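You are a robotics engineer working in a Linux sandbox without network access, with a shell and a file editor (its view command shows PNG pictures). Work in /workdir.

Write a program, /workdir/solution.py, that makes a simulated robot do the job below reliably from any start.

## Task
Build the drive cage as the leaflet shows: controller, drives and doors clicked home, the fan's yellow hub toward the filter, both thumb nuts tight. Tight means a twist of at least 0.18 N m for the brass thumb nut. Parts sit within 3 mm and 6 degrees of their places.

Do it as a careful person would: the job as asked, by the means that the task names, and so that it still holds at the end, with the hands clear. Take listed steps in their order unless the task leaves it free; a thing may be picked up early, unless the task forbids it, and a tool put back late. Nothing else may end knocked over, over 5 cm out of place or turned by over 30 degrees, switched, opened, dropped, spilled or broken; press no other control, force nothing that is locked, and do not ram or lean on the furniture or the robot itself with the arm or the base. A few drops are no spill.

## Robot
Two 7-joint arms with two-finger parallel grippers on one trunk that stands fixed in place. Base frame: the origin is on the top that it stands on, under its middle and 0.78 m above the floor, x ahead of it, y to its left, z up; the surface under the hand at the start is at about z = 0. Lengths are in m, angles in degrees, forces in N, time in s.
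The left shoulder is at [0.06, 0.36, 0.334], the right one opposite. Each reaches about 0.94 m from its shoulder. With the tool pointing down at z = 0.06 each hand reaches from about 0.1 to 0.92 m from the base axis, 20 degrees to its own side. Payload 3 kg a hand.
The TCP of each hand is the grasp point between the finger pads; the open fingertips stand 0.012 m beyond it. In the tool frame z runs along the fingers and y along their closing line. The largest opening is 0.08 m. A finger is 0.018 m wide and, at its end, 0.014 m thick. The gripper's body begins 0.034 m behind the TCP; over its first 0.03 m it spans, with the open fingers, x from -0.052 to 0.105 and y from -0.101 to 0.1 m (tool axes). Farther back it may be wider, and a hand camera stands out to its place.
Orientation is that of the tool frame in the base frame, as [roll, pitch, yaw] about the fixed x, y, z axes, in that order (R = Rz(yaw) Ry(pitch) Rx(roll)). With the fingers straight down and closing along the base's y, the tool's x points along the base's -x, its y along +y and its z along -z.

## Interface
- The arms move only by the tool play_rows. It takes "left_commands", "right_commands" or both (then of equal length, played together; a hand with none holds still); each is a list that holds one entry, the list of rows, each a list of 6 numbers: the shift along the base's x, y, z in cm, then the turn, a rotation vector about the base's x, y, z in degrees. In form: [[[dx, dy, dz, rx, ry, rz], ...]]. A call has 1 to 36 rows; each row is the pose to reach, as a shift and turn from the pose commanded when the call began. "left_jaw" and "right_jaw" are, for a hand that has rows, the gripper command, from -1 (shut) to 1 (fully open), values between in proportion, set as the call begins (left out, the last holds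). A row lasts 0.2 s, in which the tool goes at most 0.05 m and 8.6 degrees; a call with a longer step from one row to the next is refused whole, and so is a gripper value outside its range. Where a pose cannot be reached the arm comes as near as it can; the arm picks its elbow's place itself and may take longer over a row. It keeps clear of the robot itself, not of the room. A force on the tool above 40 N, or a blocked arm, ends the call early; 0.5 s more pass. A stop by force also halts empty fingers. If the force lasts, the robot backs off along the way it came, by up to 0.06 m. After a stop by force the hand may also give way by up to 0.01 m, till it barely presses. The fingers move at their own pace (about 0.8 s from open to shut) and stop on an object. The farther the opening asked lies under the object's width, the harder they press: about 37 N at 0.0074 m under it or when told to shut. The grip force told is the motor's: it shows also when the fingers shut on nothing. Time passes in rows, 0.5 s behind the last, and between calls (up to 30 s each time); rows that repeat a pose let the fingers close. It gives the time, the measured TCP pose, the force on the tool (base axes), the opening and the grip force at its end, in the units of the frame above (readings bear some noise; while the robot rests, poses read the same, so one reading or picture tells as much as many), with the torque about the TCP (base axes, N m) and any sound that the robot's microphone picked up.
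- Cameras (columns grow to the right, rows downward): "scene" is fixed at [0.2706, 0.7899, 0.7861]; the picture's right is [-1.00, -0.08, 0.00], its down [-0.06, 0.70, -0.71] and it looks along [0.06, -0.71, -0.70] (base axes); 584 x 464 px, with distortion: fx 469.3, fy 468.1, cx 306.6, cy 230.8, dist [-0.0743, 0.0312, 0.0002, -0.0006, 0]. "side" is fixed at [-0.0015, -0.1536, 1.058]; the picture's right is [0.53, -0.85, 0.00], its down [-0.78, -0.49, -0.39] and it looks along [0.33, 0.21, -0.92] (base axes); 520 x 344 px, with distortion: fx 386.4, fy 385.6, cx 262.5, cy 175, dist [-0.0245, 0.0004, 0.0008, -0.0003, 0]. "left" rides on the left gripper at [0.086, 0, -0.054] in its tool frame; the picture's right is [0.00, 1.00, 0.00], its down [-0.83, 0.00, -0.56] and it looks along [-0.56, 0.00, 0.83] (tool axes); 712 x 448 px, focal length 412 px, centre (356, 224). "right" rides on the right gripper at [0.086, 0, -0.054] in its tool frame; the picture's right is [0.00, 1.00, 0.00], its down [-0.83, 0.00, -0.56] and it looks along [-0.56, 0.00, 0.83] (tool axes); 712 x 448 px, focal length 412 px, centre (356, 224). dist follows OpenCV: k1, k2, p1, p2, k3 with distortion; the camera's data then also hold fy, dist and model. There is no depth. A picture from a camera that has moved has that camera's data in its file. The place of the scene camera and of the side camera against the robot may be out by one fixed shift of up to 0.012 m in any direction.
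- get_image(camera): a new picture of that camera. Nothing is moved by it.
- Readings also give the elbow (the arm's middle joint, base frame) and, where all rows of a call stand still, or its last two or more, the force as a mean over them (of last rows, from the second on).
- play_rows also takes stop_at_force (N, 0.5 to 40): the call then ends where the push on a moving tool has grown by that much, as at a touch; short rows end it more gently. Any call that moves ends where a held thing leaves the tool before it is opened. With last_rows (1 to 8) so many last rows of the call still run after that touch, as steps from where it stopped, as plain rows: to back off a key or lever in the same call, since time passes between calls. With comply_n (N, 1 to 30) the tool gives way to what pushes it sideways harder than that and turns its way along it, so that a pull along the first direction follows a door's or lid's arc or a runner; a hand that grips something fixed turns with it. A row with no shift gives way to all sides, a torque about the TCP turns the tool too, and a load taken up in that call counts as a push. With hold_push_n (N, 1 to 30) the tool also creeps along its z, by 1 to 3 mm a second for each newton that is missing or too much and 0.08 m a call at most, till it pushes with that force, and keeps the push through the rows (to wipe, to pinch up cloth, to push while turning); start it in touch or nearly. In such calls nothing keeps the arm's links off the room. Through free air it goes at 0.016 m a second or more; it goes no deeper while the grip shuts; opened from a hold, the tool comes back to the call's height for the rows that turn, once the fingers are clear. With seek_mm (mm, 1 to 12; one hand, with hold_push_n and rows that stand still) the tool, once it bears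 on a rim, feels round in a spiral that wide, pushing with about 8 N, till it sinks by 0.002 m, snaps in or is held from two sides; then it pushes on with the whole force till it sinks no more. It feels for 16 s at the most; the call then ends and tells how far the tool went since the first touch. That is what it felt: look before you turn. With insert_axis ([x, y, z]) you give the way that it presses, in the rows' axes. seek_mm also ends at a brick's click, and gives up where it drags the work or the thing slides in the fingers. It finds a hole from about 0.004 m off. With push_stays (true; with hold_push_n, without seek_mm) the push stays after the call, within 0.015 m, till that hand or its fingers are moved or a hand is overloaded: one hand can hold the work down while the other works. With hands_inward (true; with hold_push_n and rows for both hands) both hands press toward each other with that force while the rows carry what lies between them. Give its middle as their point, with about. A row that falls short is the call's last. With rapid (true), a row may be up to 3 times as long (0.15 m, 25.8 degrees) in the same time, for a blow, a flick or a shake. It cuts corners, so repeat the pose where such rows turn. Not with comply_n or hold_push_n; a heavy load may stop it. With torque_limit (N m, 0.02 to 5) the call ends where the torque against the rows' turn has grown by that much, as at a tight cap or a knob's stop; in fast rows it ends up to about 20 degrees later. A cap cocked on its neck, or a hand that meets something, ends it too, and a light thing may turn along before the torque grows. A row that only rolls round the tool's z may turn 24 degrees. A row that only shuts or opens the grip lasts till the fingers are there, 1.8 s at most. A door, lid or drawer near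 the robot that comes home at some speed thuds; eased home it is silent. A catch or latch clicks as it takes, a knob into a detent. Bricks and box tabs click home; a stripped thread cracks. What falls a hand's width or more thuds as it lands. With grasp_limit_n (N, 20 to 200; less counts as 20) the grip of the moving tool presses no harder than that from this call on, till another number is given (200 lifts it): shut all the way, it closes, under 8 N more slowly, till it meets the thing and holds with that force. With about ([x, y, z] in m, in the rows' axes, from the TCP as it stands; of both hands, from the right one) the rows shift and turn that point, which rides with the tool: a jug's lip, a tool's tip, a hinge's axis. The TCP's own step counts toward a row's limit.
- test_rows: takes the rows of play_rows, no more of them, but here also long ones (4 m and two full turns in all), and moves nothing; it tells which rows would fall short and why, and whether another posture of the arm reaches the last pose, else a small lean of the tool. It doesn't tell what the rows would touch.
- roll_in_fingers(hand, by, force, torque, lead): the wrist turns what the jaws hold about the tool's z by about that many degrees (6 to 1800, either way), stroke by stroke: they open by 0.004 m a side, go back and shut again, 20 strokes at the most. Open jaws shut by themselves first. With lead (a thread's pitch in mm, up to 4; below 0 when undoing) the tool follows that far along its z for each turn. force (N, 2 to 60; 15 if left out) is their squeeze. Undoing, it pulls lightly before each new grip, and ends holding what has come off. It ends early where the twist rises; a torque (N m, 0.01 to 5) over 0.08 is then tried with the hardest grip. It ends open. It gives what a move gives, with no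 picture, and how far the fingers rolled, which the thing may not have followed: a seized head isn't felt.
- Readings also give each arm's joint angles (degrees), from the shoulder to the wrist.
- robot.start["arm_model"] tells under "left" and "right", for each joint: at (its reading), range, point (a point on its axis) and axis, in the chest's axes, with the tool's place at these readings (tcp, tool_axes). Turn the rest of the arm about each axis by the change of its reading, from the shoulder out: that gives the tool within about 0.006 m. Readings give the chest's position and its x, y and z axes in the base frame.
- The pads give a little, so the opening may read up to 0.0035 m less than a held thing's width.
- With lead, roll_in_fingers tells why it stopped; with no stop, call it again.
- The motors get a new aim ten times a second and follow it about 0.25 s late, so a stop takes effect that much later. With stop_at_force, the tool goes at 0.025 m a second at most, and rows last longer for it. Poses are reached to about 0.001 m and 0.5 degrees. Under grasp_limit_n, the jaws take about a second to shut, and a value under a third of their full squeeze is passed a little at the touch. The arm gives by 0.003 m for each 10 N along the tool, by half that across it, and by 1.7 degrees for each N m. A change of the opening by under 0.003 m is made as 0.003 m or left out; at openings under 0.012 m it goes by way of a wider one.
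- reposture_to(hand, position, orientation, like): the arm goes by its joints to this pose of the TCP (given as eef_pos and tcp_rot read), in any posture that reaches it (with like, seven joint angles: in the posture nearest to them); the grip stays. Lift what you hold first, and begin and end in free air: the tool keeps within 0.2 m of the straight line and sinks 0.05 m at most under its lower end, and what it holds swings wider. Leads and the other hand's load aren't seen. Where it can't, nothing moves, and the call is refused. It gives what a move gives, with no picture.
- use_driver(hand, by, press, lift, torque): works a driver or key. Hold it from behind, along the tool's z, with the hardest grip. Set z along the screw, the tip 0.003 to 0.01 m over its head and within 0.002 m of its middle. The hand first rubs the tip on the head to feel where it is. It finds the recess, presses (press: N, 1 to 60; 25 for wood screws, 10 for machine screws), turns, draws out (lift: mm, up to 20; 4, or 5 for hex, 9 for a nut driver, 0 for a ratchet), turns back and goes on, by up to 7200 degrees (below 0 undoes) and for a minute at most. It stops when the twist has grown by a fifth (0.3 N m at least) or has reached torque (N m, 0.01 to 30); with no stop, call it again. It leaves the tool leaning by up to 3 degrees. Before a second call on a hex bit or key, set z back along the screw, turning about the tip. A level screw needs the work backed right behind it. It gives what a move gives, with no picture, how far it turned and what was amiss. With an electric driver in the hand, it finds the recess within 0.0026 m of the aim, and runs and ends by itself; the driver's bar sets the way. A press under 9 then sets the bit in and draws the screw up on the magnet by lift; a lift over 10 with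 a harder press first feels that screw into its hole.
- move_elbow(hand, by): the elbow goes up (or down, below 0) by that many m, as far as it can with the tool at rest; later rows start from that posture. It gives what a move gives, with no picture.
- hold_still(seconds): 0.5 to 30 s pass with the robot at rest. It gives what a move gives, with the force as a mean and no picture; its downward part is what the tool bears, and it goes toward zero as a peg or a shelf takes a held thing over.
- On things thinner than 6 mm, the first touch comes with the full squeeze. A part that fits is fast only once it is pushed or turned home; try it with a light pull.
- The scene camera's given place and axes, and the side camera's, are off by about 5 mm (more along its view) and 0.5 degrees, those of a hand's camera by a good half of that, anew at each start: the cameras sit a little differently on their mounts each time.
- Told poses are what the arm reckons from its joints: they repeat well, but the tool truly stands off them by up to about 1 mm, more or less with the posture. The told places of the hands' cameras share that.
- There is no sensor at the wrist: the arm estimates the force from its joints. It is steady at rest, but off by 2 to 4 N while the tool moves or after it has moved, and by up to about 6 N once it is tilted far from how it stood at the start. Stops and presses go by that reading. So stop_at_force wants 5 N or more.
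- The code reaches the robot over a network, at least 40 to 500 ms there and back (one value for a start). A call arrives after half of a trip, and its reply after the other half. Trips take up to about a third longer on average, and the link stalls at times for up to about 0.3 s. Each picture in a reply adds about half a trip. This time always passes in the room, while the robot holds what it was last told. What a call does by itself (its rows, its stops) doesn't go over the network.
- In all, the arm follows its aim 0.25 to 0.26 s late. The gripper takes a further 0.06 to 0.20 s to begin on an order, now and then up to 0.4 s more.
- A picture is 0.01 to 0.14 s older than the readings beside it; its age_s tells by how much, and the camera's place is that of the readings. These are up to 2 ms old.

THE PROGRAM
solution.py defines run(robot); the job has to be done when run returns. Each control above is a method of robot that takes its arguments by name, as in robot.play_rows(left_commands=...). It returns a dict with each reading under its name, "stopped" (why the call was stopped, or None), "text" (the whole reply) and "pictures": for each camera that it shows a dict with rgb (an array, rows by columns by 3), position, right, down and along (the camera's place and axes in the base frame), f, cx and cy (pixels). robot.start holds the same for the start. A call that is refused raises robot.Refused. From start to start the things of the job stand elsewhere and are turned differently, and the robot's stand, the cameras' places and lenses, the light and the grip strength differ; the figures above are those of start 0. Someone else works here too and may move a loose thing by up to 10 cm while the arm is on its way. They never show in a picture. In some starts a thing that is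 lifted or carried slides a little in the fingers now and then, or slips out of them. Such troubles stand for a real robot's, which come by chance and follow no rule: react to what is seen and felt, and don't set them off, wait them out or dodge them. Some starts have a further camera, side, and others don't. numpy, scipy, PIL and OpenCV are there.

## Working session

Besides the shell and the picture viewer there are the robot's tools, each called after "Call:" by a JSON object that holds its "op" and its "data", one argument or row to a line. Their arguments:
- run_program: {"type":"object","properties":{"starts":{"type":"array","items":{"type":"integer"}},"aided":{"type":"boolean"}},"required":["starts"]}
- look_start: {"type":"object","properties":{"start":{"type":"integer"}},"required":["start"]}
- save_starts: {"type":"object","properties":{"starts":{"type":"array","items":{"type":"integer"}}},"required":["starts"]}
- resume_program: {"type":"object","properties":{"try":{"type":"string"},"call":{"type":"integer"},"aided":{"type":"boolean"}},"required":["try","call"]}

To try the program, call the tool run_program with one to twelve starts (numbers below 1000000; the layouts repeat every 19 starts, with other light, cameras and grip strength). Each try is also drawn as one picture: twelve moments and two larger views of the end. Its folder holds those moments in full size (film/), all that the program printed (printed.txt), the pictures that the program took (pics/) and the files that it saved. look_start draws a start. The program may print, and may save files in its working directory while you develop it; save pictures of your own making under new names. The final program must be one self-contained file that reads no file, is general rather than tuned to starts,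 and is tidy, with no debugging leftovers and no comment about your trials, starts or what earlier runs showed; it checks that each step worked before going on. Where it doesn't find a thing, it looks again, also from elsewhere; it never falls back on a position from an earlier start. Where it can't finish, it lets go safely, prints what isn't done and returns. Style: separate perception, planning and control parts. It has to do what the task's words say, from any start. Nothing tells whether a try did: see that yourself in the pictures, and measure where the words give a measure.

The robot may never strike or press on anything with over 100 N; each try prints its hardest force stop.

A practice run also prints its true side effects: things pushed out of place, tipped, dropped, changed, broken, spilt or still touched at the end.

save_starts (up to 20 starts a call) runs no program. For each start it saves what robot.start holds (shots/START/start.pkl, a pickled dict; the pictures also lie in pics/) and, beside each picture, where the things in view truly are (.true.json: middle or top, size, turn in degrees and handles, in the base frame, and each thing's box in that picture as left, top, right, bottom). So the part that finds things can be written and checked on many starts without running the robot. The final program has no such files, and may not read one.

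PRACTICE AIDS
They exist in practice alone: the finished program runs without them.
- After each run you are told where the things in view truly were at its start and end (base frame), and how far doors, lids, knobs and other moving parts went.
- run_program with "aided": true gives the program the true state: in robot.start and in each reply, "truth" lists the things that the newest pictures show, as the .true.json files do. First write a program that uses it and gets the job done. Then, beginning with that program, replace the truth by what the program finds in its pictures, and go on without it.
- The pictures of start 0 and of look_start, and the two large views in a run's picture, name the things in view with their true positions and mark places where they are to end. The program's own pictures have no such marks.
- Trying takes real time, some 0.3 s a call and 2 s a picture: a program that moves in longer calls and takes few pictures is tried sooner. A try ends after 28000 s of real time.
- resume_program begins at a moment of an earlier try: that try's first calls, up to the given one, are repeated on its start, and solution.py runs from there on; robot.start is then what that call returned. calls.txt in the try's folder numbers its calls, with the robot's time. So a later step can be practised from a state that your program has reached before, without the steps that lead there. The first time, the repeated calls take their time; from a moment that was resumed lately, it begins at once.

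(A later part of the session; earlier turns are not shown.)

```bash
cd /workdir; cat src/f_kinematics.py src/g_clearance.py src/h_grasps.py
```

```text
# ======================================================================================
# Planning
# ======================================================================================

DOWN = frame((0, 0, 0), np.diag([-1.0, 1.0, -1.0]))  # the tool pointing down, its camera toward the robot


class Linkage:
    """The kinematics of one arm. Joint angles are in degrees, and all methods take many postures at once."""

    def __init__(self, model, chest):
        self.zero, self.range = np.array(model["at"], float), np.array(model["range"], float)
        self.points = carry(chest, model["point"])
        self.axes = unit(model["axis"]) @ chest[:3, :3].T
        self.tool = chest @ frame(model["tcp"], Rotation.from_matrix(np.array(model["tool_axes"]).T).as_matrix())
        self.cross = np.cross(np.eye(3)[None], self.axes[:, None])
        self.shoulder = self.points[0]

    def links(self, q):
        """How each link has moved from where it is in the model: rotations and shifts."""
        angles = np.radians(np.atleast_2d(q) - self.zero)[..., None, None]
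        turns = np.eye(3) + np.sin(angles) * self.cross + (1 - np.cos(angles)) * (self.cross @ self.cross)
        shifts = self.points - np.einsum("njab,jb->nja", turns, self.points)
        for j in range(1, 7):
            shifts[:, j] = shifts[:, j - 1] + np.einsum("nab,nb->na", turns[:, j - 1], shifts[:, j])
            turns[:, j] = turns[:, j - 1] @ turns[:, j]
        return turns, shifts

    def state(self, q):
        """Tool poses, and the points and directions of the joints' axes."""
        turns, shifts = self.links(q)
        tools = np.tile(np.eye(4), (len(turns), 1, 1))
        tools[:, :3, :3] = turns[:, 6] @ self.tool[:3, :3]
        tools[:, :3, 3] = turns[:, 6] @ self.tool[:3, 3] + shifts[:, 6]
        return tools, np.einsum("njab,jb->nja", turns, self.points) + shifts, np.einsum("njab,jb->nja", turns, self.axes)

    def follow(self, q, poses):
        """The paths that the arm takes along tool poses from each first posture, by least change. Those on which
        it falls short or comes near a limit are left out."""
        paths = np.atleast_2d(q)[:, None].astype(float)
        for goal in poses:
            q = paths[:, -1]
            for _ in range(5):
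                tools, points, axes = self.state(q)
                turns = np.cross(tools[:, :3, :3], goal[:3, :3], axisa=1, axisb=0).sum(1) / 2
                errors = np.c_[goal[:3, 3] - tools[:, :3, 3], turns][..., None]
                if np.abs(errors).max(initial=0) < 5e-4:
                    break
                rates = np.concatenate([np.cross(axes, tools[:, None, :3, 3] - points), axes], 2)
                q = q + np.degrees(rates @ np.linalg.solve(rates.transpose(0, 2, 1) @ rates + 1e-5 * np.eye(6), errors))[..., 0]
            good = (np.abs(errors).max((1, 2)) < 2e-3) & (self.leeway(q) > 3) & (np.abs(q - paths[:, -1]).max(1) < 35)
            paths = np.concatenate([paths, q[:, None]], 1)[good]
        return paths

    def postures(self, goal):
        """All postures for a tool pose, found for a row of angles of the last joint; the easiest first."""
        shoulder, elbow, wrist = self.points[0], self.points[3], self.points[4]
        last = np.radians(np.arange(self.range[6, 0] + 6, self.range[6, 1] - 5, 4.0) - self.zero[6])
        moved = goal @ inverse(self.tool)
        undo = self.spin(6, -last)
        sixth = moved[:3, :3] @ undo
        centre = carry(moved, self.points[6] + undo @ (wrist - self.points[6]))
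        upper, fore = (v - self.axes[3] * (v @ self.axes[3]) for v in (shoulder - elbow, wrist - elbow))
        cosine = (upper @ upper + fore @ fore - np.sum((centre - shoulder) ** 2, 1)) / (
            2 * np.linalg.norm(upper) * np.linalg.norm(fore))
        folded = self.angle_about(3, fore, upper)
        bend = folded - np.sign(folded) * np.arccos(np.clip(cosine, -1, 1))
        seen_from_wrist = np.einsum("nba,nb->na", sixth, shoulder - centre)
        seen_from_forearm = elbow - wrist + self.spin(3, -bend) @ (shoulder - elbow)
        found = []
        for wrist_side, shoulder_side in itertools.product((-1, 1), repeat=2):
            q5, q6, wrist_fits = self.two_turns(4, 5, seen_from_wrist, seen_from_forearm, wrist_side)
            third = sixth @ self.spin(5, -q6) @ self.spin(4, -q5) @ self.spin(3, -bend)
            q1, q2, _ = self.two_turns(0, 1, np.tile(self.axes[2], (len(last), 1)), third @ self.axes[2], shoulder_side)
            rest = self.spin(1, -q2) @ self.spin(0, -q1) @ third
            q3 = self.angle_about(2, self.axes[3], rest @ self.axes[3])
            q = self.zero + np.degrees(np.c_[q1, q2, q3, bend, q5, q6, last])
            q = (q - self.range.mean(1) + 180) % 360 - 180 + self.range.mean(1)
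            found.append(q[wrist_fits & (np.abs(cosine) < 1) & (self.leeway(q) > 4)])
        found = np.vstack(found)
        return found[np.argsort(self.strain(found))] if len(found) else found

    def spin(self, joint, angles):
        angles, cross = angles[:, None, None], self.cross[joint]
        return np.eye(3) + np.sin(angles) * cross + (1 - np.cos(angles)) * (cross @ cross)

    def angle_about(self, joint, a, b):
        axis = self.axes[joint]
        return np.arctan2(np.cross(a, b) @ axis, np.sum(a * b, -1) - (a @ axis) * (b @ axis))

    def two_turns(self, outer, inner, a, b, side):
        """The angles of two joints at right angles that turn the vectors a into b."""
        u, v = self.axes[outer], self.axes[inner]
        rest = np.sum(a * a, 1) - (b @ u) ** 2 - (a @ v) ** 2
        between = np.outer(b @ u, u) + np.outer(a @ v, v) + side * np.outer(np.sqrt(np.abs(rest)), np.cross(u, v))
        return self.angle_about(outer, between, b), self.angle_about(inner, a, between), rest > 0

    def strain(self, q):
        """How awkward postures are: a swung-out elbow, a twisted wrist, joints near their limits."""
        axes = self.state(q)[2]
        near = np.maximum(0, 1 - np.minimum(q - self.range[:, 0], self.range[:, 1] - q) / [30, 30, 30, 12, 30, 25, 30])
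        return 1.5 * np.abs(axes[:, 3, 2]) + np.abs(q[:, 2]) / 200 + np.abs(q[:, 4]) / 300 + 2 * np.sum(near ** 2, 1)

    def leeway(self, q):
        """Degrees from the nearest joint limit."""
        return np.minimum(q - self.range[:, 0], self.range[:, 1] - q).min(-1)


PALM = Boxes.spanning((pm(22), pm(103), (-62, -34)), (pm(31), pm(103), (-100, -62)), (pm(30), pm(92), (-152, -100)),
                      ((-52, -20), pm(19), (-88, -46)), ((71, 113), pm(15), (-88, -45)), ((20, 75), pm(11), (-95, -56)),
                      (pm(45), pm(45), (-160, -98))).grown(3)


def finger_boxes(opening):
    face = opening / MM / 2
    return Boxes.spanning(*[(pm(width), (s * (face + inner), s * (face + outer)), span) for s in (-1, 1)
                            for width, inner, outer, span in ((9.2, 0, 14, (-6.5, 12.2)), (10, 2, 17, (-11, -6.5)),
                                                              (10.5, 2, 21.5, (-17, -11)), (10.5, 2, 26, (-36, -17)))])


def hand_boxes(opening):
    return PALM + finger_boxes(opening)


ROLLING = Boxes.spanning((pm(110), pm(110), (-100, -34)))  # the room that the hand sweeps as it rolls
PALM_SHAPE = Shape([Solid(corners / MM, "finger", plain=True) for corners in PALM.grown(-2).corners()])


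class ArmBody:
    """The links of an arm as boxes, each with its margin."""

    def __init__(self, linkage):
        self.linkage = linkage
        points, axes = linkage.points, linkage.axes
        upward = axes[2] * np.sign(axes[2] @ (points[3] - points[0]))
        forward = axes[4] * np.sign(axes[4] @ (points[4] - points[3]))

        along = linkage.tool[:3, 2]
        knuckle = points[6] + along * ((points[4] - points[6]) @ along)

        def link(index, origin, y, z, rounding, *spans):
            pose = frame(origin, np.c_[np.cross(y, z), y, z])
            return index, Boxes.spanning(*spans, rounding=rounding).grown(8).at(pose)

        self.links = [
            link(0, points[0], axes[1], np.array([0, 0, 1.0]), 35, (pm(56), pm(130), pm(56)), (pm(56), pm(105), (-140, 0))),
            link(2, points[0], axes[3], upward, 45, (pm(56), pm(56), (100, 330))),
            link(2, points[3], axes[3], upward, 35, (pm(56), pm(112), pm(56))),
            link(4, points[4], axes[5], forward, 45, (pm(56), pm(56), (-410, -150))),
            link(4, points[4], axes[5], forward, 25, (pm(46), (-10, 130), (-220, 48))),
            link(5, points[4], axes[5], along, 15, (pm(46), pm(52), pm(48))),
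            link(5, knuckle, axes[5], along, 25, (pm(45), pm(45), (-84, 70)))]
        x, y = points[0, :2] / MM
        self.base = (Boxes.spanning(((x - 160, x + 75), (y - 97, y + 97), (-30, 65)), rounding=20)
                     + Boxes.spanning(((x - 130, x + 62), (y - 62, y + 62), (0, 160)),
                                      ((x - 60, x + 60), (y - 60, y + 60), (0, 395)), rounding=50)).grown(3)

    def placed(self, q, which):
        turns, shifts = self.linkage.links(q)
        poses = np.tile(np.eye(4), turns.shape[:2] + (1, 1))
        poses[..., :3, :3], poses[..., :3, 3] = turns, shifts
        return [boxes.at(poses[:, index]) for index, boxes in self.links[which]]

    def boxes(self, q, which=slice(None)):
        return sum(self.placed(q, which), NO_BOXES)

    def gaps(self, paths, room, far):
        """For each posture of some paths, the gap between the links beyond the shoulder and the room."""
        return np.min([boxes.clearances(room, far) for boxes in self.placed(paths.reshape(-1, 7), slice(1, None))],
                      axis=0).reshape(paths.shape[:2])


# --- Grasps.

class Grasp:
    """How the tool holds a part: its pose in the part's frame, the width between the pads, and the opening
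    that the fingers come with. Of the grasps in one family only the best that fits is tried."""

    def __init__(self, hold, width, opening, cost=0.0, family=None, skew=None):
        self.hold, self.width, self.opening, self.cost, self.family = hold, width, opening, cost, family
        self.rough, self.skew = skew is not None, skew or 0.0  # the closing fingers swivel the part by `skew`

    def fits(self, gap):
        """Whether the fingers read as if they held the part this way."""
        if self.rough:
            return 0.0015 < gap < self.opening - 0.003
        return max(0.0015, self.width - 0.0038) < gap < self.width + 0.002

    def released(self):
        """The opening at which the fingers have let go."""
        return self.opening if self.rough else float(np.clip(self.width + RELEASE, LEAST_OPENING, 0.08))


RELEASE, LEAST_OPENING = 0.007, 0.0125
PAD = np.array(list(itertools.product(np.linspace(-8, 8, 7), [0], np.linspace(-6, 10.5, 12)))) * MM


def pinches(kind, across, faces, patch, points, leans, spares=(12, 8), cost=0.0):
    """Grasps that close along the part's "x" or "y" on two faces. `patch` is their extent in the other two
    axes, where the TCP lies at one of `points`; all in mm. The tool leans about the closing line."""
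    axis, width, grasps = "xy".index(across), np.ptp(faces) * MM, []
    upright = turn("z", 90 - 90 * axis) @ DOWN
    for (u, v), lean, flip in itertools.product(points, leans, (0, 180)):
        hold = shift(*np.insert([u, v], axis, np.mean(faces)) * MM) @ turn(across, lean) @ upright @ turn("z", flip)
        pad = np.delete(carry(hold, PAD), axis, 1) / MM
        touching = np.all((pad >= np.min(patch, 1)) & (pad <= np.max(patch, 1)), 1).mean()
        if touching >= 0.14:
            grasps += [Grasp(hold, width, min(0.08, width + spare * MM),
                             cost + (1 - touching) + abs(u - points[0][0]) / 100 + 0.15 * rank,
                             (across, faces, lean, flip, round(u / 20))) for rank, spare in enumerate(spares)]
    return [g for g, room in zip(grasps, hand_room(grasps, np.eye(4), HULLS[kind])) if room > 0.8 * MM]


def hand_room(grasps, pose, room):
    """For each grasp of a part at `pose`, the gap between the open hand and the room."""
    gaps, openings = np.zeros(len(grasps)), np.round([g.opening for g in grasps], 4)
    for opening in np.unique(openings):
        same = np.flatnonzero(openings == opening)
        tools = pose @ np.array([grasps[i].hold for i in same])
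        gaps[same] = hand_boxes(opening).at(tools).clearances(room, far=0.004).reshape(len(same), -1).min(1)
    return gaps


def grid(us, vs):
    return list(itertools.product(us, vs))


@functools.cache
def grasps_of(kind):
    """Plates are taken by their faces, or by their edges where they lie flat; doors by the ends of their grip."""
    upright, steep = (0, 12, -12, 24, -24, 34, -34, 44, -44), (0, 66, -66, 75, -75)
    if kind == "controller":
        return (pinches(kind, "x", (-4, 4), (pm(19.5), (3, 52.5)), grid((0, 7, -7), (46, 49, 52)), upright, (10, 8))
                + pinches(kind, "y", pm(35), ((-8, 4), pm(55)), grid(range(-10, 9), (46,)), steep, (10,), 0.6))
    if kind == "drive":
        return (pinches(kind, "x", pm(3.5), (pm(35), pm(50)), grid((0, 12, -12, 24, -24), (43, 47)), upright)
                + pinches(kind, "y", pm(35), (pm(3.5), pm(50)), grid(range(-12, 13), (43,)), steep, (10,), 0.6))
    if kind == "fan":
        return (pinches(kind, "x", pm(7.5), (pm(35), pm(35)), grid((0, 12, -12), (30,)), upright)
                + pinches(kind, "y", pm(35), (pm(7.5), pm(35)), grid(range(-10, 11, 2), (29,)), steep, (10,), 0.6))
    if kind == "filter":
        return (pinches(kind, "x", pm(2.5), ((-28, -4), (40, 64)), grid((-16,), (58, 61)), upright)
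                + pinches(kind, "y", pm(35), (pm(3.5), (-64, 46)), grid(range(-12, 13), (38,)), steep, (10,), 0.6))
    if kind == "door":
        return pinches(kind, "y", (-34.3, -2.3), (pm(4), (-0.9, 14.4)), grid([0, *range(-12, 13)], range(7, 19)),
                       (0, 15, -15, 70, -70, 80, -80, 100, -100, 115, -115), (10, 6))
    if kind == "bar":
        return pinches(kind, "y", pm(9), (pm(110), pm(4)), grid((0, 38, -38, 44, -44), (4, 9.5)), (0,), (10, 7))
    return [Grasp(turn("z", yaw) @ g.hold, g.width, g.opening, g.cost, yaw) for yaw in range(0, 360, 30)
            for g in pinches(kind, "y", pm(12.8), (pm(9), (-2.5, 6.5)), [(0, 7.5), (0, 10)], (0,))[::2]]


@functools.cache
def skin_of(kind):
    """Points all over a part's surface."""
    shape, random, points = SHAPES[kind], np.random.default_rng(0), [SHAPES[kind].points]
    for eye in itertools.product((-1, 1), repeat=3):
        aims = random.uniform(shape.corners.min(0), shape.corners.max(0), (1500, 3))
        depth = shape.cast(np.array(eye, float), unit(aims - eye))[0]
        points.append((eye + unit(aims - eye) * depth[:, None])[np.isfinite(depth)])
    return np.vstack(points)


def rough_grasps(thing):
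    """Grasps from above on whatever edges a part offers as it lies: good enough to move it to a better spot."""
    skin, middle = carry(thing.pose, skin_of(thing.kind)), carry(thing.pose, thing.shape.centre)
    long = thing.pose[:2, np.argmax(np.ptp(thing.shape.corners, axis=0) * np.linalg.norm(thing.pose[:2, :3], axis=0))]
    turns = range(0, 360, 30 if thing.kind == "nut" else 90)
    lowest, highest, grasps = skin[:, 2].min(), skin[:, 2].max(), []
    for yaw, lean, along, depth in itertools.product(turns, (0, 20, -20, 34, -34, 46, -46),
                                                     (0, 0.25, -0.25, 0.5, -0.5, 0.7, -0.7), (8, 2, -3, -7)):
        tool = shift(*middle[:2], highest - depth * MM) @ turn("z", yaw + np.degrees(np.arctan2(long[1], long[0])))
        tool = tool @ shift(x=along * thing.shape.radius) @ turn("y", lean) @ DOWN
        local = carry(inverse(tool), skin)
        between = local[np.all((local[:, ::2] >= PAD.min(0)[::2]) & (local[:, ::2] <= PAD.max(0)[::2]), 1)]
        if len(between) < 15 or not 3 * MM < np.ptp(between[:, 1]) < 0.072:
            continue
        low, high = between[:, 1].min(), between[:, 1].max()
        first, second = (between[np.abs(between[:, 1] - face) < 0.6 * MM][:, ::2] for face in (low, high))
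        askew = np.linalg.norm(first[:, None] - second, axis=2).min() / (high - low)
        cost = 2 + askew + abs(along) / 2 + (tool[2, 3] - lowest) * 10 + np.abs(np.r_[first, second][:, 0].mean()) * 50
        for skew, spare in grid((0, 10, -10, 20, -20, 30, -30), (14, 9)):
            slant = abs(np.tan(np.radians(skew)))
            opening = (high - low) * np.hypot(1, slant) + (spare + 18 * slant) * MM
            if askew < 0.45 and slant * (high - low) < 0.011 and opening < 0.084:
                hold = inverse(thing.pose) @ swivelled(tool @ shift(y=(low + high) / 2), skew)
                grasps.append(Grasp(hold, high - low, min(0.08, round(opening, 3)), cost + slant + 2 / spare,
                                    ("rough", yaw, lean, skew), skew))
    return [g for g, room in zip(grasps, hand_room(grasps, np.eye(4), HULLS[thing.kind])) if room > -MM]
```

```bash
cd /workdir; cat src/i_planner.py
```

```text
# --- Ways for the arms.

CRUISE = 0.19  # nothing but the leaflet is higher than this
HOVER = 0.008  # a part is lined up this far over its mouth
FINGERTIP = 0.0122
NUT_OPENING, NUT_HOLD = 0.036, 0.0105  # the fingers around a nut on its stud, and the TCP over its middle
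NUT_START = 0.005  # a nut meets the thread a little more than this over its seat
PRESS_POINTS = {"controller": (-3.2, 0, 55), "drive": (0, 0, 50), "fan": (0, 0, 35), "filter": (0, -16, 64.2),
                "door": (0, -11, 14.4), "bar": (0, 0, 4)}
AIMS = ("ready", "upright", "elsewhere")  # why a part is set down: to go in next, to turn it, or only to free it
ROUTE_MARGIN, LINK_MARGIN, HAND_MARGIN, ARMS_MARGIN = 0.015, 0.005, 0.0008, 0.015
PARKING_SPOTS = ((0.4, 0.42, 0.42), (0.3, 0.42, 0.55), (0.25, 0.42, 0.7), (0.25, 0.3, 0.7), (0.3, 0.58, 0.62))


def trace(start, *goals, step=0.012, turn_step=6.0):
    """Poses in even steps along straight lines through the goals."""
    poses = []
    for goal in goals:
        distance, angle = gap_between(start, goal)
        count = int(max(1, np.ceil(distance / step), np.ceil(angle / turn_step)))
        poses += blend(start, goal, np.arange(1, count + 1) / count)
        start = goal
    return poses


def raised(pose, gear, height=CRUISE):
    """The pose straight above, at which all of the gear is at least at that height."""
    return shift(z=max(0.0, height - gear.at(pose).bottom())) @ pose


def spread_out(postures, apart):
    """Those postures that differ by so many degrees from all before them."""
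    kept = np.ones(len(postures), bool)
    for index, posture in enumerate(postures):
        if kept[index]:
            kept[index + 1:] &= np.abs(postures[index + 1:] - posture).max(1) > apart
    return postures[kept]


def lean_of(tool):
    return 180 - tilt_of(tool)


class Way:
    """A stretch of tool poses. The arm comes to the first one through free air with `gear` (its hand and load),
    and goes on in straight lines; `checks` are pairs of boxes (hand, room) that must stay apart there."""

    def __init__(self, arm, poses, gear, checks=()):
        self.arm, self.poses, self.gear, self.checks = arm, poses, gear, checks
        self.postures, self.cost = None, np.inf


class Planner:
    def __init__(self, scene, arms):
        self.scene, self.arms = scene, arms
        self.stows = {arm: self.find_stows(arm) for arm in arms}

    def room(self, without=()):
        return sum((arm.body.base for arm in self.arms), self.scene.boxes(without))

    def partner(self, arm):
        return next(other for other in self.arms if other is not arm)

    @staticmethod
    def sweep(arm, postures, gear):
        """The room that an arm and its gear take in some postures, without the shoulder."""
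        return arm.body.boxes(postures, slice(1, None)) + gear.at(arm.linkage.state(postures)[0])

    def whole_sweep(self, arm, postures, gear):
        return self.sweep(arm, postures, gear) + arm.body.boxes(postures, slice(1))

    def find_stows(self, arm):
        """Postures in which an arm can wait, the easiest first, each with the room that it takes."""
        postures = [spread_out(arm.linkage.postures(shift(x, y * arm.side, z) @ DOWN), 18) for x, y, z in PARKING_SPOTS]
        costs = np.concatenate([arm.linkage.strain(q) + 0.12 * rank for rank, q in enumerate(postures)])
        return [(q, self.sweep(arm, q, hand_boxes(0.08)), arm.body.boxes(q, slice(1)))
                for q in np.vstack(postures)[np.argsort(costs)][:np.sum(costs < 1.6)] if abs(q[0]) < 100]

    def free_stows(self, arm, avoid, room):
        """Yields the rank and posture of each stow that stays clear of both rooms."""
        for rank, (posture, limb, shoulder) in enumerate(self.stows[arm]):
            if avoid.clears(shoulder) and avoid.clears(limb) and limb.clears(room, 0.02):
                yield rank, posture

    def hindrance(self, way, postures, room):
        """What it costs to get the other arm out of a way; infinite where that can't be done."""
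        needed = self.whole_sweep(way.arm, postures, way.gear).grown(ARMS_MARGIN / MM + 4)
        return next((0.3 * (rank > 0) for rank, _ in self.free_stows(self.partner(way.arm), needed, room)), np.inf)

    def paths(self, way, starts):
        return way.arm.linkage.follow(starts, trace(way.poses[0], *way.poses[1:], step=0.04, turn_step=10))

    def solve(self, way, room, avoid=None):
        """Chooses the postures for a way. Returns it, or None where there are none. The other arm is taken to
        stand aside, unless the room that it keeps is given as `avoid`."""
        arm, linkage, room = way.arm, way.arm.linkage, room + (avoid or NO_BOXES)
        headroom = way.gear.at(way.poses[0]).clearance(room, far=ROUTE_MARGIN + 0.003)
        if headroom < 0.007 or not all(hand.clears(around, HAND_MARGIN) for hand, around in way.checks):
            return None
        paths = self.paths(way, spread_out(linkage.postures(way.poses[0]), 8))
        costs = (linkage.strain(paths.reshape(-1, 7)).reshape(paths.shape[:2]).max(1)
                 + np.abs(paths[:, 0] - arm.q).max(1) / 300 + 30 * (ROUTE_MARGIN + 0.003 - headroom))
        for batch in np.split(np.argsort(costs), [2, 12]):
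            batch = batch[costs[batch] < min(way.cost, 4.0)]
            gaps = arm.body.gaps(paths[batch], room, ROUTE_MARGIN + 0.003)
            for index, gap in zip(batch, gaps):
                cost = costs[index] + 30 * (ROUTE_MARGIN + 0.003 - gap[0])
                if gap.min() > LINK_MARGIN and gap[0] > 0.007 and cost < way.cost:
                    cost += 0.0 if avoid else self.hindrance(way, paths[index], room)
                    if cost < way.cost:
                        way.postures, way.cost = paths[index], cost
        return way if way.postures is not None else None

    def shortcut(self, way, room):
        """The postures of a short straight move to the start of a way, where that does as well as a route."""
        arm = way.arm
        distance, angle = gap_between(arm.aim, way.poses[0])
        if distance > 0.2 or angle > 45:
            return None
        paths = self.paths(Way(arm, [arm.aim] + way.poses, way.gear), arm.q)
        onward = paths[:, -len(way.postures):].reshape(-1, 7)
        margin = min(ROUTE_MARGIN, arm.gear().at([arm.aim, way.poses[0]]).clearance(room) - MM)
        if (not len(paths) or arm.linkage.strain(onward).max() > way.cost + 0.3
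                or arm.body.gaps(paths, room, 0.01).min() < LINK_MARGIN
                or not arm.gear().at(trace(arm.aim, way.poses[0])).clears(room, margin)):
            return None
        return paths[0]

    # Routes through free air: straight lines in the joints.

    def swing(self, arm, a, b):
        return a + np.linspace(0, 1, 2 + int(np.abs(b - a).max() / 4))[:, None] * (b - a)

    def passable(self, arm, a, b, gear, room, margin):
        postures = self.swing(arm, a, b)
        points = arm.linkage.state(postures)[0][:, :3, 3]
        line = unit(points[-1] - points[0])
        along = np.clip((points - points[0]) @ line, 0, np.linalg.norm(points[-1] - points[0]))
        return (np.linalg.norm(points - points[0] - np.outer(along, line), axis=1).max() < 0.17
                and points[:, 2].min() > points[[0, -1], 2].min() - 0.035
                and self.sweep(arm, postures, gear).clears(room, margin))

    def stopovers(self, arm, goal, gear, room, count):
        """Free postures that a route to the goal may pass through: above both ends, and around the line between."""
        lifted = [q for end in (arm.q, goal) for tool in arm.linkage.state(end)[0] for path in arm.linkage.follow(
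            end, [shift(z=z) @ tool for z in (0.04, 0.08, 0.12, 0.16)]) for q in path[2::2]]
        random = np.random.default_rng(count)
        shares = random.uniform(-0.1, 1.1, (6 * count, 1))
        spread = np.array([18, 18, 14, 18, 14, 18, 20]) * np.linspace(0.4, 1.0 + count / 60, len(shares))[:, None]
        postures = arm.q + shares * (goal - arm.q) + spread * random.normal(size=spread.shape)
        tools, most = arm.linkage.state(postures)[0], max(1.6, *arm.linkage.strain(np.array([arm.q, goal])))
        postures = postures[(arm.linkage.leeway(postures) > 8) & (tools[:, 2, 2] < -0.4) & (tools[:, 2, 3] > CRUISE)
                            & (arm.linkage.strain(postures) < most)]
        postures = [*lifted, *(stow[0] for stow in self.stows[arm][:3]), *postures]
        return list(itertools.islice((q for q in postures if self.sweep(arm, q, gear).clears(room, 0.02)), count))

    def route(self, arm, goal, gear, room, banned=()):
        """The postures by which the arm gets to a goal posture, or None. It doesn't begin with a banned one."""
        margin = min(ROUTE_MARGIN, self.sweep(arm, np.array([arm.q, goal]), gear).clearance(room) - 0.002)
        if margin < -0.012:
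            return None
        if not banned and self.passable(arm, arm.q, goal, gear, room, margin):
            return [goal]
        for count in (40, 120):
            stops = [arm.q, goal] + self.stopovers(arm, goal, gear, room, count)
            queue, reached = [(0.0, 0.0, [0])], set()
            while queue:
                _, cost, path = heapq.heappop(queue)
                a, b = stops[path[-2:][0]], stops[path[-1]]
                if (path[-1] in reached or len(path) == 2 and any(np.abs(b - q).max() < 1 for q in banned)
                        or len(path) > 1 and not self.passable(arm, a, b, gear, room, margin)):
                    continue
                if path[-1] == 1:
                    return [stops[i] for i in path[1:]]
                reached.add(path[-1])
                for index in set(range(len(stops))) - reached:
                    total = cost + 30 + np.abs(stops[index] - b).max()
                    onward = np.abs(goal - stops[index]).max() + 30 * (index != 1)
                    heapq.heappush(queue, (total + 1.3 * onward, total, path + [index]))
        return None

    # Ways to look, to stand aside, to pick and to place.

    def viewings(self, arm, target, views, blinds=NO_BOXES, avoid=None):
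        """Yields the ways to those views (distance, heading, pitch from straight down) that can be taken."""
        room = self.room([self.partner(arm).load])
        for distance, yaw, pitch in views:
            optic = np.degrees(np.arccos(arm.mount[2, 2]))
            tool = turn("z", yaw) @ turn("y", optic - pitch) @ DOWN
            camera = tool @ arm.mount
            tool[:3, 3] = target - distance * camera[:3, 2] - camera[:3, 3]
            ray = Boxes.spanning((pm(1), pm(1), (20, distance / MM - 60))).at(tool @ arm.mount)
            if ray.clears(blinds):
                way = self.solve(Way(arm, [tool], arm.gear()), room, avoid)
                if way and way.cost < 2.0:
                    yield way

    def observings(self, way, place):
        """Yields ways for the other hand to see a part that comes along a way into its place, by its face."""
        other, cage = self.partner(way.arm), self.scene.cage
        target = carry(cage.pose, [*place.pose[:2, 3], RIM * MM + 0.03])
        yaw = -other.side * abs(heading(cage.pose))
        views = [(d, yaw + more, pitch) for pitch, more, d in itertools.product((55, 45), (0, 20, -20, 45, -45), (0.33, 0.4))]
        avoid = (self.sweep(way.arm, way.postures, way.gear) + way.arm.boxes()).grown(12)
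        return self.viewings(other, target, views, PALM.at(way.poses[1]), avoid)

    def parkings(self, arm, avoid):
        """Yields ways to postures that leave the room `avoid` free."""
        for _, posture in self.free_stows(arm, avoid, self.room([arm.load])):
            way = Way(arm, list(arm.linkage.state(posture)[0]), arm.gear())
            way.postures, way.cost = posture[None], -np.inf
            yield way

    def picking(self, arm, thing, grasp):
        """The way to a grasp from where the hand's camera sees it, and up again."""
        tool, hand = thing.pose @ grasp.hold, hand_boxes(grasp.opening)
        room, others = self.room(), self.room([thing])
        top = raised(tool, HULLS[thing.kind].at(inverse(grasp.hold)) + hand)
        back, up = -tool[:3, 2], np.array([0, 0, 1.0])
        for away in (back * max(0.11, 0.2 - tool[2, 3]), back * 0.11, unit(back + up) * 0.12, up * 0.12):
            entry = shift(*away) @ tool
            checks = [(hand.at(trace(entry, tool)), room), (hand.at(trace(tool, top)), others)]
            way = self.solve(Way(arm, [entry, tool, top], hand, checks), room)
            if way:
                return way
        return None

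    def lowest_rise(self, arm, grasp, place, seated):
        """How far over its seat a part still is where the hand can take it no lower; None if that is too high."""
        rises = np.arange(place.drop, (NUT_START if place.kind == "nut" else 0) - 1e-6, -MM)
        hands = hand_boxes(grasp.released()).at([shift(z=z) @ seated @ grasp.hold for z in rises])
        free = hands.clearances(self.room([arm.load]), far=0.004).reshape(len(rises), -1).min(1)
        count = np.cumprod(free > 1.5 * HAND_MARGIN).sum()
        return rises[count - 1] if count else None

    def placing(self, arm, kind, grasp, place, symmetries=None):
        """The way that brings a held part over its place and as far down as the hand can go."""
        room, hand = self.room([arm.load]), hand_boxes(grasp.released())
        gear, best = hand + HULLS[kind].at(inverse(grasp.hold)), None
        for symmetry in symmetries or place.symmetries:
            seated = self.scene.cage.pose @ place.pose @ symmetry
            rise = self.lowest_rise(arm, grasp, place, seated)
            if rise is not None:
                lowest, hover = (shift(z=z) @ seated @ grasp.hold for z in (rise, place.entry + HOVER))
                entry = raised(hover, gear)
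                way = self.solve(Way(arm, [entry, hover, lowest], gear, [(hand.at(trace(entry, hover)), room)]), room)
                if way and (best is None or way.cost < best.cost):
                    way.symmetry, best = symmetry, way
        return best

    def handiest(self, ways, last):
        """Of some ways the one that is easiest, with the arm that was used last if that will do."""
        room = self.room()
        return min(filter(None, (self.solve(way, room) for way in ways)), default=None,
                   key=lambda way: way.cost + (way.arm is not last) + gap_between(way.arm.aim, way.poses[0])[1] / 100)

    def pressing(self, thing, rise, last):
        """The way of shut fingertips onto a part that stands over its seat: above it, touching it, and home."""
        hand, ways = hand_boxes(0.0), []
        for arm, yaw in grid(self.arms, (90, -90, 0, 180)):
            home = thing.pose @ shift(*np.array(PRESS_POINTS[thing.kind]) * MM) @ shift(z=FINGERTIP) @ turn("z", yaw) @ DOWN
            touch = shift(z=max(rise, 0.0)) @ home
            checks = [(hand.at(shift(z=-2 * MM) @ home), self.room([thing]))]
            ways.append(Way(arm, [raised(touch, hand), touch, home], hand_boxes(arm.gap), checks))
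        return self.handiest(ways, last)

    def screwing(self, nut, rise, last):
        """The way of open fingers down around a nut on its stud, with room for the wrist to roll."""
        hand, ways = hand_boxes(NUT_OPENING), []
        for arm, yaw in grid(self.arms, range(0, 360, 45)):
            tool = shift(*nut.pose[:3, 3]) @ shift(z=max(rise, 0.0) + NUT_HOLD) @ turn("z", yaw) @ DOWN
            ways.append(Way(arm, [raised(tool, hand), tool], hand + ROLLING))
        return self.handiest(ways, last)

    def lowerings(self, arm, thing):
        """Yields ways straight down onto free spots of the table, for a part whose hold isn't known."""
        room, size = self.room([thing]), thing.shape.radius / MM
        gear = hand_boxes(arm.gap) + Boxes.spanning((pm(size), pm(size), (0, 2 * size)))
        for spot, yaw in grid(self.free_spots(arm, thing)[:8], (0, 45, -45, 90, -90)):
            tool = shift(*spot, FINGERTIP + 2 * MM) @ turn("z", yaw) @ DOWN
            checks = [(hand_boxes(0.08).at(trace(shift(z=0.2) @ tool, tool)), room)]
            way = self.solve(Way(arm, [raised(tool, gear, 0.05), tool], arm.gear(), checks), room)
            if way:
                yield way

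    def grasp_options(self, thing, arms, grasps=None):
        """Triples of a cost, an arm and a grasp that leaves the hand clear of everything, the likeliest first."""
        grasps = [g for g in (grasps_of(thing.kind) if grasps is None else grasps) if lean_of(thing.pose @ g.hold) < 48]
        best = {}
        for grasp, gap in zip(grasps, hand_room(grasps, thing.pose, self.room([thing]))):
            cost = grasp.cost + (lean_of(thing.pose @ grasp.hold) / 50) ** 2 + max(0.0, 0.002 - gap) * 100
            if gap > 1.3 * HAND_MARGIN and cost < best.get(grasp.family, (np.inf,))[0]:
                best[grasp.family] = cost, grasp
        options = [(cost + max(0.0, -thing.pose[1, 3] * arm.side) * 3 + thing.tries.count((arm, grasp.family)), arm, grasp)
                   for cost, grasp in best.values() for arm in arms]
        return sorted(options, key=lambda option: option[0])

    def grasp_again(self, arm, thing, grasp, planned):
        """The grasp of the same family for a part that was seen anew; None if the part is far from where it was
        planned for, or if none fits."""
        if thing.kind == "nut":
            thing.pose = thing.pose @ turn("z", heading(inverse(thing.pose) @ planned))
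        distance, angle = gap_between(planned, thing.pose)
        if distance > 0.015 or angle > 12:
            return None
        family = [g for g in (rough_grasps(thing) if grasp.rough else grasps_of(thing.kind)) if g.family == grasp.family]
        return next((option[2] for option in self.grasp_options(thing, [arm], family)), None)

    def fetching(self, thing, place, arms, last=None, enough=0.0):
        """The best arm, grasp and way to pick a part so that it can go straight into its place."""
        best = (np.inf, None)
        for cost, arm, grasp in self.grasp_options(thing, arms):
            cost += 0.0 if arm is last else 0.3
            if cost + 0.5 < best[0]:
                placing = self.placing(arm, thing.kind, grasp, place)
                way = placing and self.picking(arm, thing, grasp)
                if way and cost + way.cost + placing.cost < best[0]:
                    best = cost + way.cost + placing.cost, (thing, grasp, way)
                    if best[0] < enough:
                        break
        return best

    def next_pick(self, things, place, last):
        """The part, grasp and way to pick next: for the place if one will do, else to set it down in a better way."""
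        plan = min((self.fetching(thing, place, self.arms, last) for thing in things), key=lambda option: option[0])[1]
        if plan:
            return plan
        for limit, aim in grid((2.0, np.inf), AIMS):
            options = [(*option, thing) for thing in things
                       for option in self.grasp_options(thing, self.arms, rough_grasps(thing) if aim == "elsewhere" else None)]
            for _, thing, grasp, way in self.easiest_first(options, aim):
                if way.cost < limit and self.setting_down(way.arm, thing, grasp, place, aim):
                    return thing, grasp, way
        raise Trouble(f"no hand can take a {place.kind}")

    def easiest_first(self, options, aim):
        """Yields the options (cost, arm, grasp, thing) that serve an aim with their ways, by their total cost."""
        solved = []
        for cost, arm, grasp, thing in sorted(options, key=lambda option: option[0]):
            while solved and solved[0][0] < cost + 0.8:
                yield solved.pop(0)
            way = self.stances_for(thing, grasp, aim) and self.picking(arm, thing, grasp)
            if way:
                solved = sorted(solved + [(cost + way.cost, thing, grasp, way)], key=lambda option: option[0])
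        yield from solved

    @staticmethod
    def stances_for(thing, grasp, aim):
        """The poses at the table's origin in which a grasp can set a part down for an aim, the most upright first."""
        tilt, lying = tilt_of(thing.pose), frame((0, 0, 0), thing.pose[:3, :3])
        limit = {"ready": 45 if thing.kind == "door" else 95, "upright": tilt - 10, "elsewhere": tilt + 10}[aim]
        poses = [s.pose for s in sorted(STANCES[thing.kind], key=lambda s: s.tilt) if s.steady and s.tilt < limit]
        if aim == "elsewhere":
            poses.append(shift(z=-carry(lying, thing.shape.corners)[:, 2].min()) @ lying)
        return [pose for pose in poses if lean_of(pose @ grasp.hold) < 48
                and hand_boxes(grasp.released()).at(pose @ grasp.hold).bottom() > -2 * MM]

    def free_spots(self, arm, thing):
        """Points on the table with room around them, those that lie well for the arm first."""
        (near, far), (right, left) = self.scene.extent
        points = np.array(grid(np.arange(max(near, 0.15), far - 0.08, 0.03), np.arange(right + 0.08, left - 0.08, 0.03)))
        probes = Boxes.spanning((pm(1), pm(1), (2, 100))).at([shift(x, y) for x, y in points])
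        things = sum((t.boxes() for t in self.scene.things if t is not thing), MAST)
        gaps = probes.clearances(sum((other.body.base for other in self.arms), things), far=0.12)
        costs = (np.linalg.norm(points - [0.48, 0.25 * arm.side], axis=1)
                 + 0.5 * np.linalg.norm(points - thing.pose[:2, 3], axis=1) - 3 * gaps)
        spots = []
        for index in np.argsort(costs):
            if gaps[index] > thing.shape.radius + 0.015 and all(np.linalg.norm(points[index] - s) > 0.07 for s in spots):
                spots.append(points[index])
        return spots

    def setting_down(self, arm, thing, grasp, place, aim):
        """A pose on the table that serves an aim, and the way to set the part down in it; None if there is none."""
        room, hand = self.room([thing]), hand_boxes(grasp.released())
        gear, now = hand + HULLS[thing.kind].at(inverse(grasp.hold)), thing.pose @ grasp.hold
        for stance, spot in grid(self.stances_for(thing, grasp, aim), self.free_spots(arm, thing)[:10]):
            poses = [shift(*spot) @ turn("z", yaw) @ stance for yaw in range(0, 360, 30)]
            best = None
            for pose in sorted(poses, key=lambda p: gap_between(p @ grasp.hold, now)[1]):
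                tool = shift(z=max(0.8 * MM, MM - hand.at(pose @ grasp.hold).bottom())) @ pose @ grasp.hold
                entry, away = raised(tool, gear, 0.1), tool @ shift(z=-0.11)
                checks = [(hand.at(trace(entry, tool, away)), room)]
                way = self.solve(Way(arm, [entry, tool, away], gear, checks), room)
                if way and way.cost < 1.5 and (best is None or way.cost < best[1].cost - 0.3):
                    if self.could_take(thing, pose, place, aim):
                        best = pose, way
            if best:
                return best
        return None

    def could_take(self, thing, pose, place, aim):
        """Whether a part could be taken on from a pose: into its place, or else into a more upright stance."""
        now, thing.pose = thing.pose, pose
        try:
            return self.fetching(thing, place, self.arms, enough=np.inf)[1] is not None or aim != "ready" and any(
                self.stances_for(thing, grasp, "upright") and self.picking(arm, thing, grasp)
                for _, arm, grasp in self.grasp_options(thing, self.arms))
        finally:
            thing.pose = now
```

```bash
cd /workdir; cat src/j_motion.py
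```

```text
# ======================================================================================
# Control
# ======================================================================================

EMPTY_GAP = 0.0004  # shut fingers with nothing between them read less than this
NUT_TWIST, NUT_LEAD = 0.3, 1.0  # N m and mm


class Trouble(Exception):
    """A step didn't go as planned."""


class NoWay(Trouble):
    """An arm finds no route."""


def nearest_rotation(matrix):
    left, _, right = np.linalg.svd(np.asarray(matrix, float))
    return left @ right


def camera_axes(data):
    return nearest_rotation(np.c_[data["right"], data["down"], data["along"]])


class Arm:
    """The state of one arm. `aim` is the commanded pose and `tool` the measured one."""

    def __init__(self, hand, start):
        self.hand, self.load, self.grasp = hand, None, None
        chest = frame(start["chest position"], nearest_rotation(np.transpose(start["chest axes"])))
        self.linkage = Linkage(start["arm_model"][hand], chest)
        self.body = ArmBody(self.linkage)
        self.side = np.sign(self.linkage.shoulder[1])
        self.read(start)
        self.aim = self.tool
        self.mount = inverse(self.tool) @ frame(start["pictures"][hand]["position"], camera_axes(start["pictures"][hand]))

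    def read(self, reply):
        def value(name):
            return np.array(reply[f"{self.hand}_{name}"], float)

        self.q, self.gap, self.force = value("joint angles"), float(value("finger_gap")), value("force")
        self.tool = frame(value("eef_pos"), Rotation.from_euler("xyz", value("tcp_rot"), degrees=True).as_matrix())
        if self.load:
            self.load.pose = self.tool @ inverse(self.grasp.hold)

    def take(self, thing, grasp):
        """Notes that the fingers hold a thing where it now is."""
        thing.doubts *= thing is self.load
        self.load, self.grasp = thing, copy.copy(grasp)
        self.grasp.hold = inverse(thing.pose) @ self.tool

    def gear(self):
        """The hand and what it holds, in the tool frame."""
        held = HULLS[self.load.kind].at(inverse(self.grasp.hold)) if self.load else NO_BOXES
        return hand_boxes(self.gap) + held

    def boxes(self):
        return self.body.boxes(self.q) + self.gear().at(self.tool)

    def holds_well(self):
        return self.grasp.fits(self.gap)


class Motion:
    """Moves the arms and takes their pictures."""

    def __init__(self, robot, arms, planner):
        self.robot, self.arms, self.planner = robot, arms, planner
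        self.clicks = 0

    def call(self, control, **arguments):
        log_before()  #D
        reply = getattr(self.robot, control)(**arguments)
        for arm in self.arms:
            arm.read(reply)
        self.clicks += any(sound in str(reply.get("heard")) for sound in ("snap", "click"))
        log_reply(control, reply)  #D
        return reply

    def snap(self, arm):
        reply = self.robot.get_image(camera=arm.hand)
        data = reply["pictures"][arm.hand]
        other = self.planner.partner(arm)
        tool = frame(arm.tool[:3, 3], camera_axes(data) @ arm.mount[:3, :3].T)
        fingers = fingers_shape(arm.gap)
        around = MAST + arm.body.base + other.body.base + arm.body.boxes(arm.q, slice(3)) + other.boxes()
        picture = Picture(data, arm.hand, tool, arm.gap,
                          [(fingers, tool), (fingers_shape(other.gap), other.tool), (PALM_SHAPE, other.tool)],
                          [carry(tool, solid.corners) for solid in fingers.solids] + list(around.corners()))
        log_picture(reply, picture)  #D
        return picture

    def move(self, arm, *goals, step=0.04, guard=None, opening=None):
        """Moves in straight lines through the goals. With `guard` it stops where the force has grown by so many
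        newtons, and returns whether it got there."""
        poses = trace(arm.aim, *goals, step=step, turn_step=min(8.0, 400 * step))
        while poses:
            start, batch, poses = arm.aim, poses[:35], poses[35:]
            rows = [np.r_[(p[:3, 3] - start[:3, 3]) * 100, np.degrees(rotation_vector(p[:3, :3] @ start[:3, :3].T))].tolist()
                    for p in batch + batch[-1:]]
            arguments = {f"{arm.hand}_commands": [rows]}
            if guard:
                arguments["stop_at_force"] = guard
            if opening is not None:
                arguments[f"{arm.hand}_jaw"] = float(np.clip(opening / 0.04 - 1, -1, 1))
            stopped = self.call("play_rows", **arguments)["stopped"]
            arm.aim = batch[-1]
            if stopped:
                self.stopped_on(arm, trace(start, *batch, step=0.2 * MM), stopped)
                if guard and "the force on the tool" in stopped:
                    return False
                raise Trouble(f"the {arm.hand} arm was stopped: {stopped}")
        distance, angle = gap_between(arm.aim, arm.tool)
        if not guard and (distance > 0.004 or angle > 2.5):
            arm.aim = arm.tool
            raise Trouble(f"the {arm.hand} arm fell short")
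        return True

    @staticmethod
    def stopped_on(arm, line, why):
        """After a stop the commanded pose is the measured one, or the nearest to it on the line."""
        nearest = min(line, key=lambda pose: np.linalg.norm(pose[:3, 3] - arm.tool[:3, 3]))
        arm.aim = nearest if "row's line" in why else arm.tool

    def set_fingers(self, arm, opening):
        if abs(opening - arm.gap) > MM:
            self.move(arm, arm.aim, opening=opening)

    def screw(self, arm, degrees):
        """Turns a nut between the fingers clockwise, following its thread. Returns whether it came tight."""
        reply = self.call("roll_in_fingers", hand=arm.hand, by=float(degrees), force=15, torque=NUT_TWIST, lead=NUT_LEAD)
        arm.aim = frame(arm.tool[:3, 3], (arm.aim @ turn("z", heading(inverse(arm.aim) @ arm.tool)))[:3, :3])
        log(" roll", reply["text"][:reply["text"].index("t: ")], reply["stopped"], arm.tool)  #D
        return "rose to the torque" in reply["text"]

    def swing(self, arm, posture, pose):
        """Goes by the joints to a pose. Returns False if the robot refuses."""
        try:
            reply = self.call("reposture_to", hand=arm.hand, position=pose[:3, 3].tolist(), like=posture.tolist(),
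                              orientation=Rotation.from_matrix(pose[:3, :3]).as_euler("xyz", degrees=True).tolist())
        except self.robot.Refused:
            log("refused", arm.hand, arm.q, posture)  #D
            return False
        log(" swing", arm.hand, np.abs(arm.q - posture).max())  #D
        distance, angle = gap_between(pose, arm.tool)
        arm.aim = pose
        if reply["stopped"] or distance > 0.004 or angle > 2.5:
            arm.aim = arm.tool
            raise Trouble(f"the {arm.hand} arm didn't get there: {reply['stopped']}")
        return True

    def reach(self, way, may_disturb=True):
        """Brings an arm to the start of a way. The other arm stands aside where it is too near."""
        arm, planner = way.arm, self.planner
        partner, room, banned = planner.partner(arm), planner.room([arm.load]), []
        needed = planner.whole_sweep(arm, way.postures, way.gear)
        for _ in range(10):
            around = room if may_disturb else room + partner.boxes().grown(8)
            near = planner.shortcut(way, around)
            route = [] if near is not None else planner.route(arm, way.postures[0], arm.gear(), around, banned)
            if route is None:
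                break
            postures = near if near is not None else np.vstack(
                [planner.swing(arm, a, b) for a, b in zip([arm.q] + route, route)])
            if may_disturb and not self.stand_aside(partner, needed + planner.whole_sweep(arm, postures, arm.gear())):
                may_disturb = False
                if not (self.stand_aside(partner, needed) or self.park(arm) and self.stand_aside(partner, needed)):
                    break
            elif near is not None:
                self.move(arm, way.poses[0])
                return
            elif self.swing(arm, route[0], way.poses[0] if len(route) == 1 else arm.linkage.state(route[0])[0][0]):
                if len(route) == 1:
                    return
                banned = []
            else:
                banned.append(route[0])
                if may_disturb:
                    self.park(partner, (needed + planner.whole_sweep(arm, postures, arm.gear())).grown(80))
        raise NoWay(f"there is no free way for the {arm.hand} arm")

    def reach_any(self, ways, may_disturb=True):
        """Goes to the first of a few ways that there is a route to; returns it, or None."""
        for way in itertools.islice(ways, 4):
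            try:
                self.reach(way, may_disturb)
                return way
            except NoWay:
                pass
        return None

    def park(self, arm, avoid=NO_BOXES):
        """Takes an arm to a waiting posture outside some room. Returns False if it can't."""
        ways = self.planner.parkings(arm, avoid + self.planner.partner(arm).boxes().grown(12))
        return self.reach_any(ways, may_disturb=False) is not None

    def stand_aside(self, arm, needed):
        """Gets an arm out of the room that the other one needs, by a wide margin if that is possible."""
        return (needed.clears(arm.boxes(), 0.025) or self.park(arm, needed.grown(35))
                or needed.clears(arm.boxes(), 0.7 * ARMS_MARGIN) or self.park(arm, needed.grown(ARMS_MARGIN / MM)))

    def rise(self, arm):
        """Takes a hand up into free air by the first of some straight ways that is clear."""
        room = self.planner.room([arm.load])
        for back in (0.0, 0.04, 0.1):
            away = arm.aim @ shift(z=-back)
            poses = [away, raised(away, arm.gear())]
            hands = hand_boxes(arm.gap).at(trace(arm.aim, *poses))
            if hands.clearance(room) > min(0.0, hand_boxes(arm.gap).at(arm.aim).clearance(room)) - MM:
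                break
        else:
            poses = [raised(arm.aim, arm.gear())]
        self.move(arm, blend(arm.aim, poses[0], [1])[0], *poses[1:], step=0.02)
```

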